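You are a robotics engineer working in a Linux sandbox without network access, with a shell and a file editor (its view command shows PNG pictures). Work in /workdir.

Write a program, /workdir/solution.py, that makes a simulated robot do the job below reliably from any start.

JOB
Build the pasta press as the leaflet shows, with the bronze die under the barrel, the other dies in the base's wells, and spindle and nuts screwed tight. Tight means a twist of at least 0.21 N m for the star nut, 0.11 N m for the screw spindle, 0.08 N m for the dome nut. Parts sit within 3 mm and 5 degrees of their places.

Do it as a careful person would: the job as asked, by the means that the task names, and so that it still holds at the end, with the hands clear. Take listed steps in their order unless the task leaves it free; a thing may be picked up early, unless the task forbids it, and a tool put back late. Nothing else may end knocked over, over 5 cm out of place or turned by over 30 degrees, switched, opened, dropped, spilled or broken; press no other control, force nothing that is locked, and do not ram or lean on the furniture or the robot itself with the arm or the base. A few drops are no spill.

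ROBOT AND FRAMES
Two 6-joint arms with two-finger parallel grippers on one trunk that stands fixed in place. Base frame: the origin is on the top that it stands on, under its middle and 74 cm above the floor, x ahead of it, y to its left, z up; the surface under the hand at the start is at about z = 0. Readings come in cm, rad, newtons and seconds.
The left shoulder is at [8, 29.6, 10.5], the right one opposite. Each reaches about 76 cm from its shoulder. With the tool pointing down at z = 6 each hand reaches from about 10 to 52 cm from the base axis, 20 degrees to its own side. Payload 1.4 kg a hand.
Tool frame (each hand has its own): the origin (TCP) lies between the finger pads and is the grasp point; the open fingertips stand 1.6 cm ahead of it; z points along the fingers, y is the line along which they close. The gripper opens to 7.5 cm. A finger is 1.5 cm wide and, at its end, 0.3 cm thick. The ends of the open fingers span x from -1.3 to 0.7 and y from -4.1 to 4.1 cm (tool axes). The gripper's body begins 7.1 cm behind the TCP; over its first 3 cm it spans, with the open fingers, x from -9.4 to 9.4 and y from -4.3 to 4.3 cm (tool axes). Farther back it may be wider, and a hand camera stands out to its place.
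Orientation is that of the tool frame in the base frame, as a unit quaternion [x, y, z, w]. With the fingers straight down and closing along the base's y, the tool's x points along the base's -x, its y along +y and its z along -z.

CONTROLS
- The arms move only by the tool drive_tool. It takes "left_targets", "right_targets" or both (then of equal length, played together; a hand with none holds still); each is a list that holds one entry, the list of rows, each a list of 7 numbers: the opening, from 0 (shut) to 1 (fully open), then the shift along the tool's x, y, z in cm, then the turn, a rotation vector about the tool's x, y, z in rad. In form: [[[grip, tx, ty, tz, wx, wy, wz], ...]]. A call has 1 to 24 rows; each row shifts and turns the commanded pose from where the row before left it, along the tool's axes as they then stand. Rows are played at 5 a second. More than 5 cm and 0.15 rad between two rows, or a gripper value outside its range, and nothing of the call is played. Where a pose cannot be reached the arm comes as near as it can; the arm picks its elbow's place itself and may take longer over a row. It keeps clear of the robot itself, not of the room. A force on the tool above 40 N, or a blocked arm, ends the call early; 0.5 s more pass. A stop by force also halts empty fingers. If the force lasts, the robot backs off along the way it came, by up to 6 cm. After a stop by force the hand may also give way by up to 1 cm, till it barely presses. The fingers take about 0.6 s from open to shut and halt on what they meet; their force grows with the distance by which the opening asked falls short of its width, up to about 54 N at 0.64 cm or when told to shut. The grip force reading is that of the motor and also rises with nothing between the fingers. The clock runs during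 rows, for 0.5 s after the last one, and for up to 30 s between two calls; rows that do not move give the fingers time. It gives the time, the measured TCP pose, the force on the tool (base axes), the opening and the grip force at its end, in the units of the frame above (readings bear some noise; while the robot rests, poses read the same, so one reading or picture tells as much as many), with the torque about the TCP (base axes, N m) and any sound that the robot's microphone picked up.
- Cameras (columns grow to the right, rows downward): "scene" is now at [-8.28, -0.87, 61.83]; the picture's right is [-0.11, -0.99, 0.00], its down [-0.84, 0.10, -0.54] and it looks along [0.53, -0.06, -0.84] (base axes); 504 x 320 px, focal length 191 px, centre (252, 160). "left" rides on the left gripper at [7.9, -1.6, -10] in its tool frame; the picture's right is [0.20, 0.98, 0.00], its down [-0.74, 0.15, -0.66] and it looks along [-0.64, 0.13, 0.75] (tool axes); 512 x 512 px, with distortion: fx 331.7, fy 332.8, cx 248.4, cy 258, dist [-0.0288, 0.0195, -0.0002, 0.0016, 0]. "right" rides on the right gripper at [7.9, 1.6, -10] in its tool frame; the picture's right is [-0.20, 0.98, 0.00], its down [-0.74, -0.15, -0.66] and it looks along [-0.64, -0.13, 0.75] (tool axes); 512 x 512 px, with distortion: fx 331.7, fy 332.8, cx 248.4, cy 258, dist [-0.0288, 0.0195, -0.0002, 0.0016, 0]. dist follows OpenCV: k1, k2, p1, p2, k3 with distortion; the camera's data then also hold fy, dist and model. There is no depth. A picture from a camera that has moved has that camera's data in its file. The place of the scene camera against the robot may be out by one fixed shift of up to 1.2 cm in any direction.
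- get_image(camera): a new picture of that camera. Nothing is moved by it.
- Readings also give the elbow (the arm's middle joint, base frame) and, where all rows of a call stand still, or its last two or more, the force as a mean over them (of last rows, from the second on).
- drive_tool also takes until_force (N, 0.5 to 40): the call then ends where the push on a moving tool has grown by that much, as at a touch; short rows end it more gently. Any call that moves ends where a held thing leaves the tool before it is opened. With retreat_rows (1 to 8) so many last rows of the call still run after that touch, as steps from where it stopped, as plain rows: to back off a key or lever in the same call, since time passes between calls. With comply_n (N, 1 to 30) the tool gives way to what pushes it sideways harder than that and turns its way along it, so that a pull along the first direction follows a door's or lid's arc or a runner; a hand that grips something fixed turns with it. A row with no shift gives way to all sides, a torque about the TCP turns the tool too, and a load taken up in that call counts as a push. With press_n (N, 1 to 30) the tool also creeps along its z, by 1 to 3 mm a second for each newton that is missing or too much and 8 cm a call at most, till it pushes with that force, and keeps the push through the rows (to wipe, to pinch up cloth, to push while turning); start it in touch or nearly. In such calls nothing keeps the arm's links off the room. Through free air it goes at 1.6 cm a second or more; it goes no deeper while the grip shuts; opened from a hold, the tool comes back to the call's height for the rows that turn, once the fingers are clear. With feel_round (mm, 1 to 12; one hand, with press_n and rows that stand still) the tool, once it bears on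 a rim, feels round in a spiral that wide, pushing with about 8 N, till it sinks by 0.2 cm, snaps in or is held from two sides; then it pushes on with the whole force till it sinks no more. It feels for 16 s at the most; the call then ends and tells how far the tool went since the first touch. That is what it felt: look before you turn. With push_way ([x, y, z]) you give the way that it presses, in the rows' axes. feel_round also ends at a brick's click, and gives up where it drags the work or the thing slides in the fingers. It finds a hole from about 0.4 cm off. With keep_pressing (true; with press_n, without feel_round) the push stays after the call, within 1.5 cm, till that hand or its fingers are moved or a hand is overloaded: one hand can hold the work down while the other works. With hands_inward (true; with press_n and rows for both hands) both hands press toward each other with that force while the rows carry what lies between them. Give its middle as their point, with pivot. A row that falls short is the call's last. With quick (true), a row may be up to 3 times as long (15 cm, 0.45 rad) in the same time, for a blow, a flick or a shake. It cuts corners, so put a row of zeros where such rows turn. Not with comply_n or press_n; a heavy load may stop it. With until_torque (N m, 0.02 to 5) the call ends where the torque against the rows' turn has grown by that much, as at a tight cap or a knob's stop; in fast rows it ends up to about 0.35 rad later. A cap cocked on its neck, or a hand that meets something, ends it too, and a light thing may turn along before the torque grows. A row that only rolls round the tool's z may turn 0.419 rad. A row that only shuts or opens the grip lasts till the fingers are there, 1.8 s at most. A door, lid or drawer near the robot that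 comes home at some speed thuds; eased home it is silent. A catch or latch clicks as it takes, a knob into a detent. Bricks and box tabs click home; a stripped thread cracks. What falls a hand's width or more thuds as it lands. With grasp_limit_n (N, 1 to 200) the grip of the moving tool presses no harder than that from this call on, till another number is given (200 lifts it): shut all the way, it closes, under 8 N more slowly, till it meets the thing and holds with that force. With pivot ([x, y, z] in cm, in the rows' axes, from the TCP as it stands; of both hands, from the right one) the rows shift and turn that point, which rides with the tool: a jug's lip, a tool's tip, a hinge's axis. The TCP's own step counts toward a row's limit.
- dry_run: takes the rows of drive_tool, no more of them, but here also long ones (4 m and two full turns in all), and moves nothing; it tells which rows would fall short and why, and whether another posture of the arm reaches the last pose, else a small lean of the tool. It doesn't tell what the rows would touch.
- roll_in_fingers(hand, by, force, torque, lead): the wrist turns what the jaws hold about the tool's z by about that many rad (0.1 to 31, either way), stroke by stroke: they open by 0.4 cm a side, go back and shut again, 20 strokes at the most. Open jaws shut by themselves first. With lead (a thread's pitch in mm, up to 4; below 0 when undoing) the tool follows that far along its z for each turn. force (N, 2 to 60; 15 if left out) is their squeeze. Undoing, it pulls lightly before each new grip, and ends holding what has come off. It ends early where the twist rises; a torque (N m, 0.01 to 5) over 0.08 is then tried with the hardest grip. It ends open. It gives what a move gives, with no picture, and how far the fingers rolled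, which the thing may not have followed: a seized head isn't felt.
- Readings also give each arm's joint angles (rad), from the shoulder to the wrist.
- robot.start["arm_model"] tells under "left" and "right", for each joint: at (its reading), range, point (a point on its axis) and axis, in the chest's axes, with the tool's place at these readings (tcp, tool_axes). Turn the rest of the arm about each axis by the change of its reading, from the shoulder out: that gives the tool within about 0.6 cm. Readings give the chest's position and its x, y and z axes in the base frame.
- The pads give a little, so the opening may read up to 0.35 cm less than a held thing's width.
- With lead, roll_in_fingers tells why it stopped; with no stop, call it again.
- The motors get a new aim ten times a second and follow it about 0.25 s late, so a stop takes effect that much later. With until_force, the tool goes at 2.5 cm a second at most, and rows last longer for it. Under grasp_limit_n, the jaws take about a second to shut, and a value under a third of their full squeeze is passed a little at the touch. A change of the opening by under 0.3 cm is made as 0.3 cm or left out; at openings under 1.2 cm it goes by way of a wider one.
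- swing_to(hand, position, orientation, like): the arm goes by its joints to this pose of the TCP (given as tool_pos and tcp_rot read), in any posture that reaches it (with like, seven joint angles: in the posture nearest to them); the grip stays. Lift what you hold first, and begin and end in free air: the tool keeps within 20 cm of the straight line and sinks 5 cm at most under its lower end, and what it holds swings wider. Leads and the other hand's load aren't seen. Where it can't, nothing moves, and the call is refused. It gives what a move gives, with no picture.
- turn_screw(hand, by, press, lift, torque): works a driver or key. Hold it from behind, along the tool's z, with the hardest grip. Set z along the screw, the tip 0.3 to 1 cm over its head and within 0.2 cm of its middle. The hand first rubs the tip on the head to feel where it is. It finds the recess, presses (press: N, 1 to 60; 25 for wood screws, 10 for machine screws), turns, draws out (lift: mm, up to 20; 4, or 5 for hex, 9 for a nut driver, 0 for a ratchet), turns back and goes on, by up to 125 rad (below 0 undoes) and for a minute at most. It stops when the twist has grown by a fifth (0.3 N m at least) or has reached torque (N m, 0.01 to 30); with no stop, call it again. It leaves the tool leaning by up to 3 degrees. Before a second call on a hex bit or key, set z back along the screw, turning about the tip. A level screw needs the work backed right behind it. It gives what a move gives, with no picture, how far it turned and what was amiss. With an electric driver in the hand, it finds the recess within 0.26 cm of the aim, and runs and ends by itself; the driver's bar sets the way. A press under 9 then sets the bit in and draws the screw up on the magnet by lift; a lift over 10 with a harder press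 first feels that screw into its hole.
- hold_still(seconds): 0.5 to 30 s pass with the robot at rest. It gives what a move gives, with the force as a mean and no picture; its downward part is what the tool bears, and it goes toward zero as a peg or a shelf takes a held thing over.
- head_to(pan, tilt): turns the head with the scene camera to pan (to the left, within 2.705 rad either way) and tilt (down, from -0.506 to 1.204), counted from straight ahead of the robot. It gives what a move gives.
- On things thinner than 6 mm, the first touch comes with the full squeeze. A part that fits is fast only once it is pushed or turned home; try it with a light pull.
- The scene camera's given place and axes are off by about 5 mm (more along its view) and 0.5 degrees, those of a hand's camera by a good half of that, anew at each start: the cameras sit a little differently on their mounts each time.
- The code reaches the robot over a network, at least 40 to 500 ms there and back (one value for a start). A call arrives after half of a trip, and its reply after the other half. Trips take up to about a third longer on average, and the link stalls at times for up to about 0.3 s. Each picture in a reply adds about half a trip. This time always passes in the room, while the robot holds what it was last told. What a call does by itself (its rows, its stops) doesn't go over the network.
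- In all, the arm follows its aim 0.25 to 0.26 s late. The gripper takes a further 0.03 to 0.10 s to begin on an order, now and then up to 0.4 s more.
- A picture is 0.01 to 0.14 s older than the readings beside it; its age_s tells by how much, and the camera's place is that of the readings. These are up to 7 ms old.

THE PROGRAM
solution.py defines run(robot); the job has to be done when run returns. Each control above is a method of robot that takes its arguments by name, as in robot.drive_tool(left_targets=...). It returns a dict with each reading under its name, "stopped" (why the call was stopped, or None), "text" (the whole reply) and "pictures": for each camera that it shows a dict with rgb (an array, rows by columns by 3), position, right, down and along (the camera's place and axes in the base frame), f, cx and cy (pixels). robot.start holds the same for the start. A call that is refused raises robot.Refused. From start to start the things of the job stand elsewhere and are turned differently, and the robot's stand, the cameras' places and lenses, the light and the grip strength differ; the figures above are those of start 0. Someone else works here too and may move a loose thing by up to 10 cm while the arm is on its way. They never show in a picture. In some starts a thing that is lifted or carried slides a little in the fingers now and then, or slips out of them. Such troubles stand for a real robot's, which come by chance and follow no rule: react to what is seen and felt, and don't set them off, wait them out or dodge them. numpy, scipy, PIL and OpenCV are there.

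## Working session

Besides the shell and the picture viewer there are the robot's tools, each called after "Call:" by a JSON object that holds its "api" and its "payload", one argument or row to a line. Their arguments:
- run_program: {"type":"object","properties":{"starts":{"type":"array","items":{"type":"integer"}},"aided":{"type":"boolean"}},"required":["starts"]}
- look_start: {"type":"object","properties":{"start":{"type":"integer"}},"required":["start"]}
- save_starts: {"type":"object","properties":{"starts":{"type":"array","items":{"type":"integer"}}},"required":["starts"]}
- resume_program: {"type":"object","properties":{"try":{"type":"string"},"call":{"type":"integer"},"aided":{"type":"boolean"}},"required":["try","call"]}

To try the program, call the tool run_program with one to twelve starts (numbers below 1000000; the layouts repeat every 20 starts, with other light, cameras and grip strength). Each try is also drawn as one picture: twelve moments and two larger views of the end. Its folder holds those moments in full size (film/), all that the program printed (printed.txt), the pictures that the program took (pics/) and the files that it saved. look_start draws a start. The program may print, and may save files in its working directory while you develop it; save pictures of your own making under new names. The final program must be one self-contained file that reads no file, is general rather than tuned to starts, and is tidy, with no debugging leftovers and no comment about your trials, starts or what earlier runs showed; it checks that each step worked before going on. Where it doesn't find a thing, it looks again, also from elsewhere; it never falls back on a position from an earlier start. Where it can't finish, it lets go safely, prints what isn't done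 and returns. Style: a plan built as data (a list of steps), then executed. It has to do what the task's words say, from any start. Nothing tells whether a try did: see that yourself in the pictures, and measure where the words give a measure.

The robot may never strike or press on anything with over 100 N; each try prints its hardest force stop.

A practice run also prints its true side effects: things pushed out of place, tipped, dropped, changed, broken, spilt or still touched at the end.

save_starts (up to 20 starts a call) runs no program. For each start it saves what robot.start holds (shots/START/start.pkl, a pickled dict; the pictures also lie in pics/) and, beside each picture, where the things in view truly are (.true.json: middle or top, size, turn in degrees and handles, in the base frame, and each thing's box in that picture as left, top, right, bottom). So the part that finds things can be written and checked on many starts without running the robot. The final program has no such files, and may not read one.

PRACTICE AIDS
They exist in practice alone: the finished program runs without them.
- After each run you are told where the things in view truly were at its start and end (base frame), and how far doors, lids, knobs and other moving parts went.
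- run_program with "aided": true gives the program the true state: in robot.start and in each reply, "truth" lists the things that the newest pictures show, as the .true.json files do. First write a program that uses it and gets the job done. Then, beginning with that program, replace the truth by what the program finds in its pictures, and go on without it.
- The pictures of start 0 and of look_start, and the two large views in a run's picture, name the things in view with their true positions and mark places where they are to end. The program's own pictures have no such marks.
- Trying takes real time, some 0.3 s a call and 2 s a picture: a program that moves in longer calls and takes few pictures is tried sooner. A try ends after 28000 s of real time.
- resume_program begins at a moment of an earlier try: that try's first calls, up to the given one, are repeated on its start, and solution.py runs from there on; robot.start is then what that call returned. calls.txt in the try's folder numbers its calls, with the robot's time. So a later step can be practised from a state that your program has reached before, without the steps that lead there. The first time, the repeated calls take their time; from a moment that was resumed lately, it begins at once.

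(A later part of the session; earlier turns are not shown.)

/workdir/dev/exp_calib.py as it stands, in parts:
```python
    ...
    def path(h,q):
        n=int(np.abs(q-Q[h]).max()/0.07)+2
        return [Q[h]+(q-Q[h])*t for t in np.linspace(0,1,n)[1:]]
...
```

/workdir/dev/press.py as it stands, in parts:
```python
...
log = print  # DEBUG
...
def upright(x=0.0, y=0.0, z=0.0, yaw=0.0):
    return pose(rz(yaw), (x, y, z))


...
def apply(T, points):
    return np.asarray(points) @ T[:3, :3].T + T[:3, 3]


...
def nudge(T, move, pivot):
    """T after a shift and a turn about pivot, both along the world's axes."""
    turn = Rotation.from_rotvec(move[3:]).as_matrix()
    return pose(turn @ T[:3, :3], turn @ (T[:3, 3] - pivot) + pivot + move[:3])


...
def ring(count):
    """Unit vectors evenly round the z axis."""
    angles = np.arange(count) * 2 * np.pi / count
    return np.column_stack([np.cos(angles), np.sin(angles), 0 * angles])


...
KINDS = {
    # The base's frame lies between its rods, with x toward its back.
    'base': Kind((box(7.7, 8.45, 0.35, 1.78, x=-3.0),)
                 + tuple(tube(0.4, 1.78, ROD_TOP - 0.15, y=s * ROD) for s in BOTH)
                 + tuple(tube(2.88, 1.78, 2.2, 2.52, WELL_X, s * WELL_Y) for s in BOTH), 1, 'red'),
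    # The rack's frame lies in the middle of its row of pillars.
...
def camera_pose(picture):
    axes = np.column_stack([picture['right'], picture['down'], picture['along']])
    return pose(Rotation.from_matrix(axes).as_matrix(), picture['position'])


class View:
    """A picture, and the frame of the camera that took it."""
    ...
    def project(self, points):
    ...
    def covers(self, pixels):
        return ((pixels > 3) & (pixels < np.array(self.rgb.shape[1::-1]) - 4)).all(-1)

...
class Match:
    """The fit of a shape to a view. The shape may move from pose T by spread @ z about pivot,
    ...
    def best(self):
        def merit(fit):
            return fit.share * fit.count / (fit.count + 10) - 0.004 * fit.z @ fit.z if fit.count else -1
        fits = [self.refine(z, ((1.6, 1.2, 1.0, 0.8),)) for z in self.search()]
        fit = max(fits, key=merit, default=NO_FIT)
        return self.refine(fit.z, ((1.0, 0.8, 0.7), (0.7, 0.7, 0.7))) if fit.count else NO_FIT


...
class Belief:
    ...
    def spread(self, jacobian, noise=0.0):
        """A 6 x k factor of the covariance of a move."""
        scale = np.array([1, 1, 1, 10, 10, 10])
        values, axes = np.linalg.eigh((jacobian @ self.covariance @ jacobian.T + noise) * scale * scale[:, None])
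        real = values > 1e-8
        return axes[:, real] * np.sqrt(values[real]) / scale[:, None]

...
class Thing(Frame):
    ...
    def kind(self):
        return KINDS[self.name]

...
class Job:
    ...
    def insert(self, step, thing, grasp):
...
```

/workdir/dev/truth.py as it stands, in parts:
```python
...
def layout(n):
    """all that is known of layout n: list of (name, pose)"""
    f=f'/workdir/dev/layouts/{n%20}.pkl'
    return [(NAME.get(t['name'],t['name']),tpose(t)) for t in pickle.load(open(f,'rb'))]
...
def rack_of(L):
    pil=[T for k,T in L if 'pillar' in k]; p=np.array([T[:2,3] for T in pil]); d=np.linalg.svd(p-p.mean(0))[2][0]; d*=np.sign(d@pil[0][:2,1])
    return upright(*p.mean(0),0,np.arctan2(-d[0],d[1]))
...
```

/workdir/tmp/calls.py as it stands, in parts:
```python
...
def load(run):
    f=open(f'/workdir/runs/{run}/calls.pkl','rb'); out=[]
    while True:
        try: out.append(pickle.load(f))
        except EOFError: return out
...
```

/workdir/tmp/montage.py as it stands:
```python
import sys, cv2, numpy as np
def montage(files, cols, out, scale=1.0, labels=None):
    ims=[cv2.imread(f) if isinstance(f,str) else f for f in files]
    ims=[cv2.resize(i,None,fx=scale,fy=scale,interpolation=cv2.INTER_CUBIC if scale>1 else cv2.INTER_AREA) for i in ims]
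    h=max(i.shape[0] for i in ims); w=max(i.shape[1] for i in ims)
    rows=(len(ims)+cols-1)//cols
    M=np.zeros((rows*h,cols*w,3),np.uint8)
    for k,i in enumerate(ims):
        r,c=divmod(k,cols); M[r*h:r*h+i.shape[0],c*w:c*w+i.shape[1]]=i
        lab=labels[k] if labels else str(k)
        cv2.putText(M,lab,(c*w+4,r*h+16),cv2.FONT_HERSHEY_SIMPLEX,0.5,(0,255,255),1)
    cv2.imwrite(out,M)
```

View /workdir/tmp/m0.png

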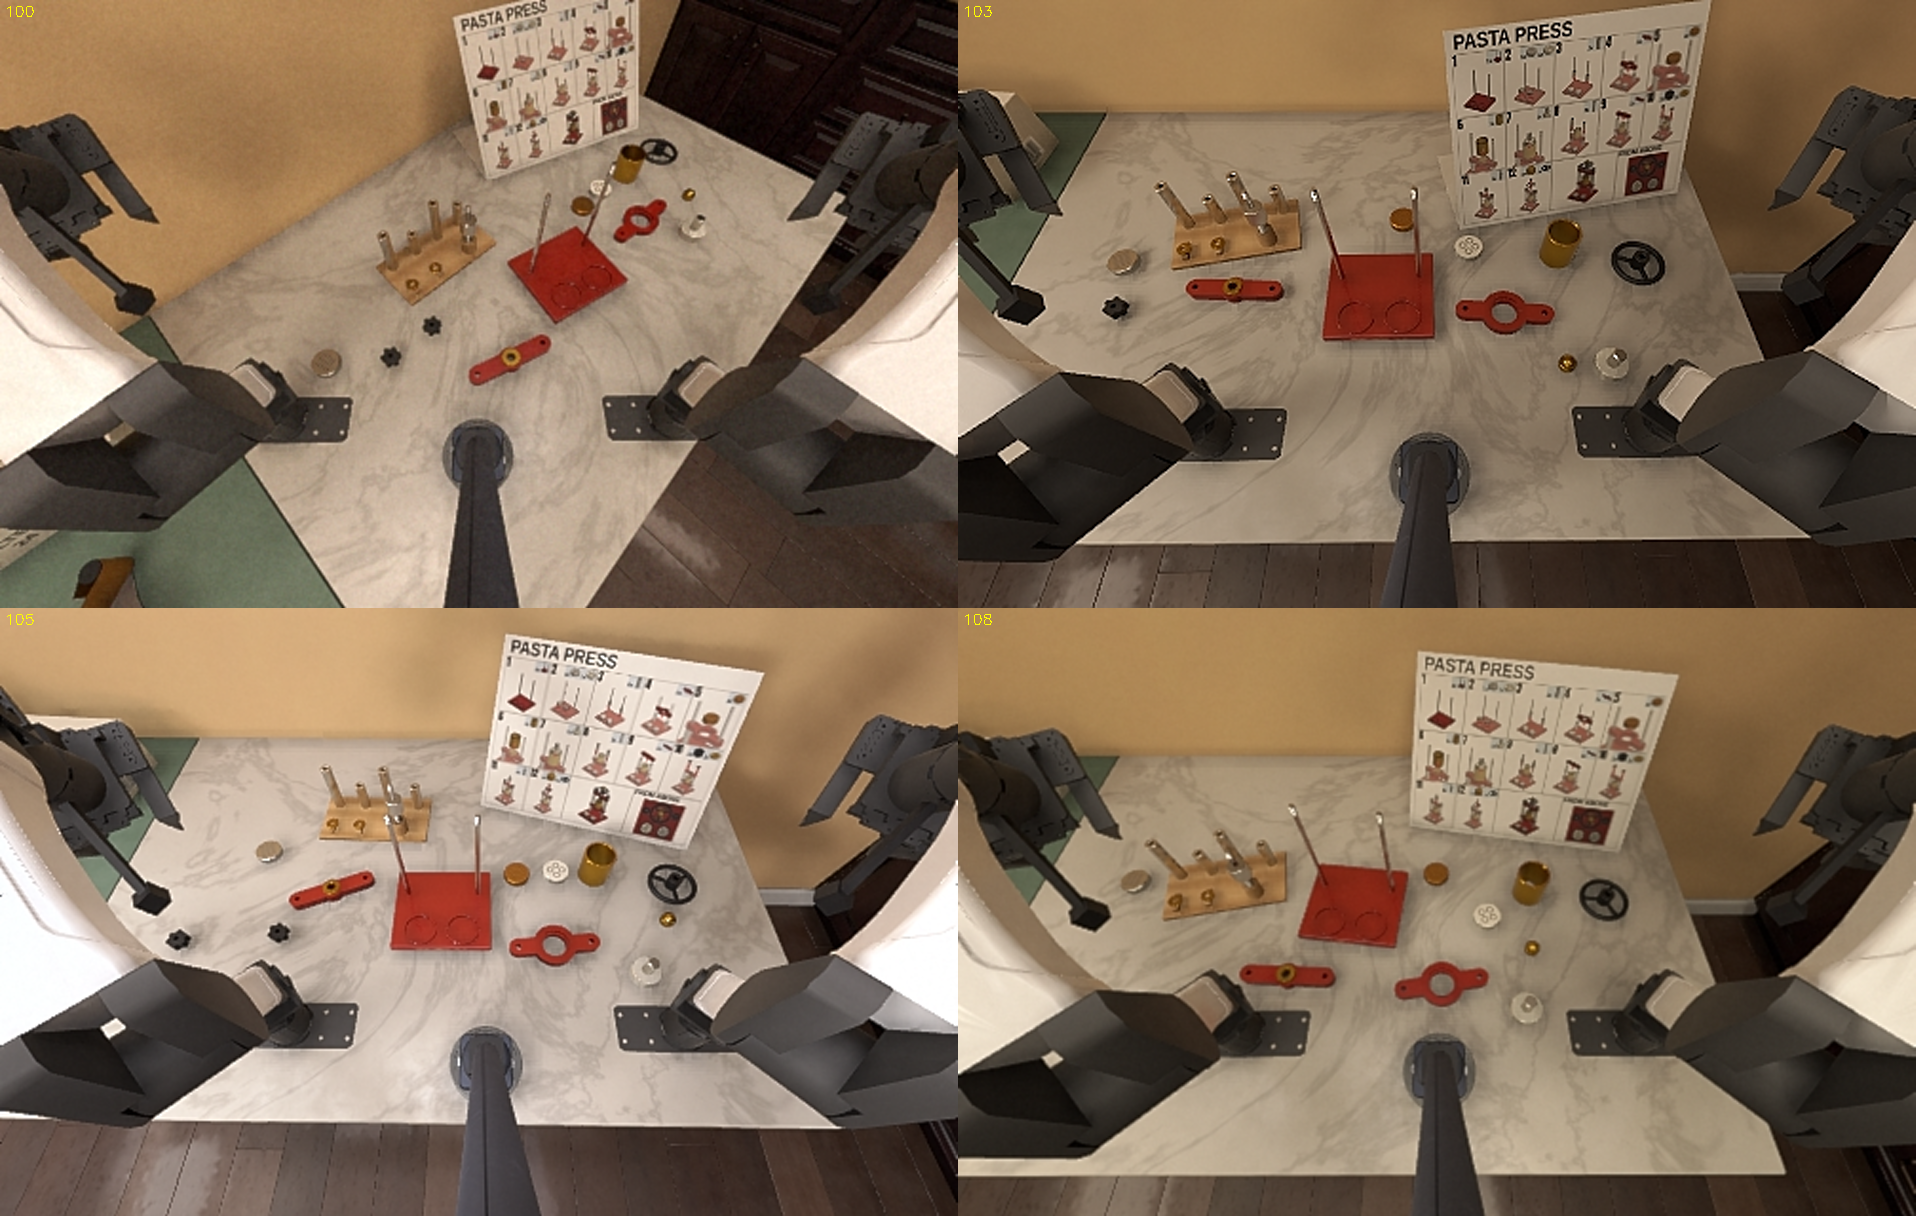

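```bash
cd /workdir && cat > tmp/col.py <<'E'
import sys,glob,pickle; sys.path.insert(0,'/workdir/dev')
from press import *
from truth import *
from collections import defaultdict
np.set_printoptions(precision=2,suppress=True,linewidth=200)
class Cam:
    def __init__(s,p): s.pose=camera_pose(p)
def core(kind):
    s=kind.shape[0] if kind is not KINDS['crosshead'] else kind.shape[2]
    r=ring(12)
    return r*([0.7*s.a,0.7*s.b,0] if s.form=='box' else (s.a+s.b)/2)+[s.x,s.y,0.3*s.z0+0.7*s.z1]
def pics():
    for n in range(20): yield n,'start',pickle.load(open(f'/workdir/shots/{n}/start.pkl','rb'))['pictures']['scene']
    for f in sorted(glob.glob('/workdir/runs/0*/log.pkl')):
        r=f.split('/')[-2]
        if int(r[:3]) in (5,8,11,12):
            for l in pickle.load(open(f,'rb')):
                if l[0]=='get_image':
                    for c,p in l[2]['pictures'].items(): yield int(r.split('start')[1])%20,c,p
if __name__=='__main__':
    D=defaultdict(list)
    for n,c,p in pics():
        v=View(p,Cam(p))
        for name,T in layout(n)+[('rack',rack_of(layout(n)))]:
            k=KINDS[name]
            if 'pillar' in name or name in('washer','spindle') or not v.covers(v.project(T[:3,3])): continue
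            m=Match(v,k.shape,T,np.diag([.8,.8,.0,0,0,.03 if k.fold else 0])[:,[0,1,5]]+1e-9,T[:3,3],lambda p:np.zeros(len(p),bool)); f=m.best()
            if f.share<0.55 or f.count<20: continue
            T=nudge(T,m.spread@f.z,T[:3,3])
            def col(P):
                px=v.project(apply(T,P)); px=px[v.covers(px)].round().astype(int)
                return v.light[px[:,1],px[:,0]] if len(px)>5 else np.full((1,3),np.nan)
            a=np.median(col(core(k)),0)/np.median(col(ring(24)*(k.radius+2.5)),0)
            D[name,c in('scene','start')].append([a[0],a[1]/a[0],a[2]/a[0],f.share])
    for key in sorted(D):
        a=np.array(D[key]); a=a[~np.isnan(a).any(1)]; print(key,len(a),*[np.percentile(a[:,i],[0,8,50,92,100]) for i in range(4)])
E
time python3 tmp/col.py
```

```text
('barrel', False) 29 [0.43 0.49 0.64 0.74 1.26] [0.47 0.48 0.53 0.68 0.98] [0.02 0.02 0.03 0.13 0.86] [0.55 0.56 0.67 0.82 0.94]
('barrel', True) 41 [0.14 0.4  0.53 0.59 0.69] [0.56 0.57 0.61 0.68 0.79] [0.03 0.04 0.06 0.08 0.65] [0.57 0.87 0.93 0.98 0.98]
('base', False) 41 [0.52 0.54 0.67 0.76 0.81] [0.07 0.07 0.1  0.14 0.3 ] [0.02 0.02 0.05 0.1  0.31] [0.55 0.55 0.59 0.66 0.82]
('base', True) 42 [0.6  0.62 0.68 0.75 0.76] [0.05 0.06 0.08 0.09 0.11] [0.02 0.03 0.04 0.04 0.05] [0.75 0.77 0.84 0.89 0.91]
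('bronze die', False) 147 [0.26 0.42 0.59 0.92 1.23] [0.35 0.38 0.43 0.54 1.25] [0.03 0.03 0.06 0.21 0.91] [0.56 0.59 0.71 0.9  0.95]
('bronze die', True) 9 [0.57 0.57 0.62 0.69 0.72] [0.39 0.39 0.4  0.41 0.41] [0.04 0.04 0.05 0.06 0.07] [0.98 0.98 0.99 1.   1.  ]
('crosshead', False) 55 [ 0.34  0.49  0.64  0.88 17.77] [0.06 0.08 0.12 0.38 0.55] [0.02 0.03 0.06 0.26 0.59] [0.56 0.57 0.7  0.89 0.93]
('crosshead', True) 39 [0.55 0.6  0.65 0.77 0.83] [0.09 0.1  0.12 0.14 0.39] [0.04 0.04 0.06 0.1  0.11] [0.61 0.81 0.91 0.95 0.97]
('die plate', False) 27 [0.32 0.41 0.59 0.82 0.97] [0.03 0.04 0.07 0.15 0.26] [0.01 0.01 0.03 0.11 0.26] [0.55 0.57 0.71 0.9  0.91]
('die plate', True) 42 [0.4  0.48 0.57 0.62 0.66] [0.06 0.07 0.09 0.12 0.13] [0.02 0.04 0.05 0.07 0.08] [0.68 0.7  0.86 0.94 0.96]
('dome nut', False) 9 [0.28 0.41 0.63 1.08 1.45] [0.51 0.52 0.56 0.81 1.03] [0.01 0.01 0.03 0.46 1.08] [0.56 0.6  0.78 0.89 0.9 ]
('dome nut', True) 13 [0.59 0.62 0.81 0.97 1.28] [0.57 0.61 0.69 0.9  0.92] [0.1  0.11 0.16 0.5  0.54] [0.91 0.93 0.95 0.97 0.98]
('leaflet', False) 4 [0.62 0.76 1.27 1.52 1.58] [0.45 0.58 1.04 1.07 1.08] [0.45 0.61 1.16 1.23 1.25] [0.55 0.55 0.59 0.72 0.75]
('leaflet', True) 6 [0.13 0.13 1.41 1.49 1.53] [1.01 1.02 1.05 1.12 1.14] [1.05 1.06 1.15 1.2  1.22] [0.59 0.59 0.66 0.71 0.72]
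('piston', False) 18 [0.97 1.01 1.21 1.35 1.39] [1.01 1.01 1.03 1.08 1.09] [0.99 1.   1.02 1.07 1.09] [0.57 0.6  0.68 0.79 0.9 ]
('piston', True) 42 [0.88 1.05 1.28 1.47 1.65] [0.97 1.   1.04 1.07 1.09] [0.93 0.99 1.05 1.08 1.16] [0.75 0.83 0.89 0.93 0.96]
('rack', False) 105 [ 0.3   0.57  0.77  1.54 14.66] [0.58 0.62 0.68 1.2  5.13] [0.24 0.28 0.36 0.92 4.23] [0.55 0.56 0.65 0.75 0.78]
('rack', True) 41 [0.56 0.7  0.81 0.93 1.18] [0.59 0.63 0.67 0.73 0.92] [0.28 0.31 0.35 0.41 0.46] [0.7  0.76 0.83 0.87 0.89]
('star nut', False) 57 [0.01 0.01 0.02 0.51 1.01] [0.54 0.71 0.83 0.99 1.04] [0.38 0.49 0.68 1.06 1.25] [0.55 0.58 0.68 0.82 0.9 ]
('star nut', True) 50 [0.03 0.04 0.07 0.52 1.57] [0.77 0.85 0.95 1.05 1.15] [0.67 0.78 0.95 1.09 1.27] [0.56 0.59 0.78 0.83 0.85]
('steel die', False) 51 [0.29 0.38 0.59 1.16 1.83] [0.7  0.74 0.86 1.11 1.4 ] [0.15 0.45 0.71 1.14 2.13] [0.55 0.56 0.63 0.91 0.95]
('steel die', True) 1 [0.71 0.71 0.71 0.71 0.71] [0.8 0.8 0.8 0.8 0.8] [0.58 0.58 0.58 0.58 0.58] [0.89 0.89 0.89 0.89 0.89]
('wheel', False) 13 [0.05 0.05 0.09 0.15 0.18] [0.86 0.86 0.97 1.85 2.11] [ 0.56  0.7   0.89 10.43 26.15] [0.55 0.57 0.61 0.67 0.68]
('wheel', True) 40 [0.04 0.06 0.08 0.18 0.21] [0.78 0.87 0.95 1.03 1.07] [0.66 0.78 0.93 1.08 1.21] [0.71 0.78 0.84 0.87 0.88]
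('white die', False) 100 [0.3  0.76 1.47 1.68 3.26] [0.39 0.98 1.02 1.06 2.36] [0.04 0.93 1.03 1.09 4.48] [0.55 0.59 0.69 0.81 0.85]
('white die', True) 9 [1.46 1.47 1.54 1.64 1.65] [1.   1.   1.02 1.04 1.06] [0.99 1.   1.03 1.07 1.07] [0.81 0.83 0.89 0.94 0.94]
real	2m31.174s
user	3m10.733s
sys	0m4.325s
```

```bash
cd /workdir && cat > tmp/leaf.py <<'E'
import sys; sys.path.insert(0,'/workdir/tmp')
from col import *
from scipy.optimize import least_squares
C={103:[(1462-958,228),(1676-958,198),(1444-958,32),(1711-958,0)],105:[(481,806-608),(689,849-608),(506,634-608),(764,673-608)],108:[(1410-958,828-608),(1620-958,852-608),(1418-958,652-608),(1678-958,676-608)]}
V={}
for n in C:
    p=[l for l in pickle.load(open(f'/workdir/runs/011_start{n}/log.pkl','rb')) if l[0]=='get_image'][0][2]['pictures']['scene']; V[n]=View(p,Cam(p))
def res(x):
    w,h,b=x[:3]; out=[]
    for i,n in enumerate(C):
        T=upright(x[3+3*i],x[4+3*i],0,x[5+3*i])
        out.append(V[n].project(apply(T,[[0,w,0],[0,-w,0],[b,w,h],[b,-w,h]]))-(np.array(C[n])/1.9-.5))
    return np.ravel(out)
r=least_squares(res,[21,27,5]+[46,-20,0]*3); print(r.x,r.fun)
for n in C: print(n,dict(layout(n))['base'][:2,3])
E
python3 tmp/leaf.py; python3 - <<'E'
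import sys,glob; sys.path.insert(0,'/workdir/tmp')
from montage import *
import cv2
fs=[cv2.imread(f)[::-1,::-1].copy() for f in sorted(glob.glob('/workdir/runs/012_start100/pics/0[1-4]*_[lr]*.png'))]
montage(fs,4,'/workdir/tmp/m0.png',0.8)
E
```

```text
[ 21.09  25.97  15.56  46.24 -24.68   0.2   46.41 -20.8   -0.28  43.53 -15.33  -0.16] [-1.12  0.51  0.77 -1.61  0.24 -0.16  0.08  1.07 -0.05  0.42 -0.58  0.5  -0.02 -0.22  0.52 -0.89  0.31 -0.24 -0.52  0.36  0.54  0.67 -0.34 -0.37]
103 [30.6   7.85]
105 [29.2  7.6]
108 [31.48 14.43]
```

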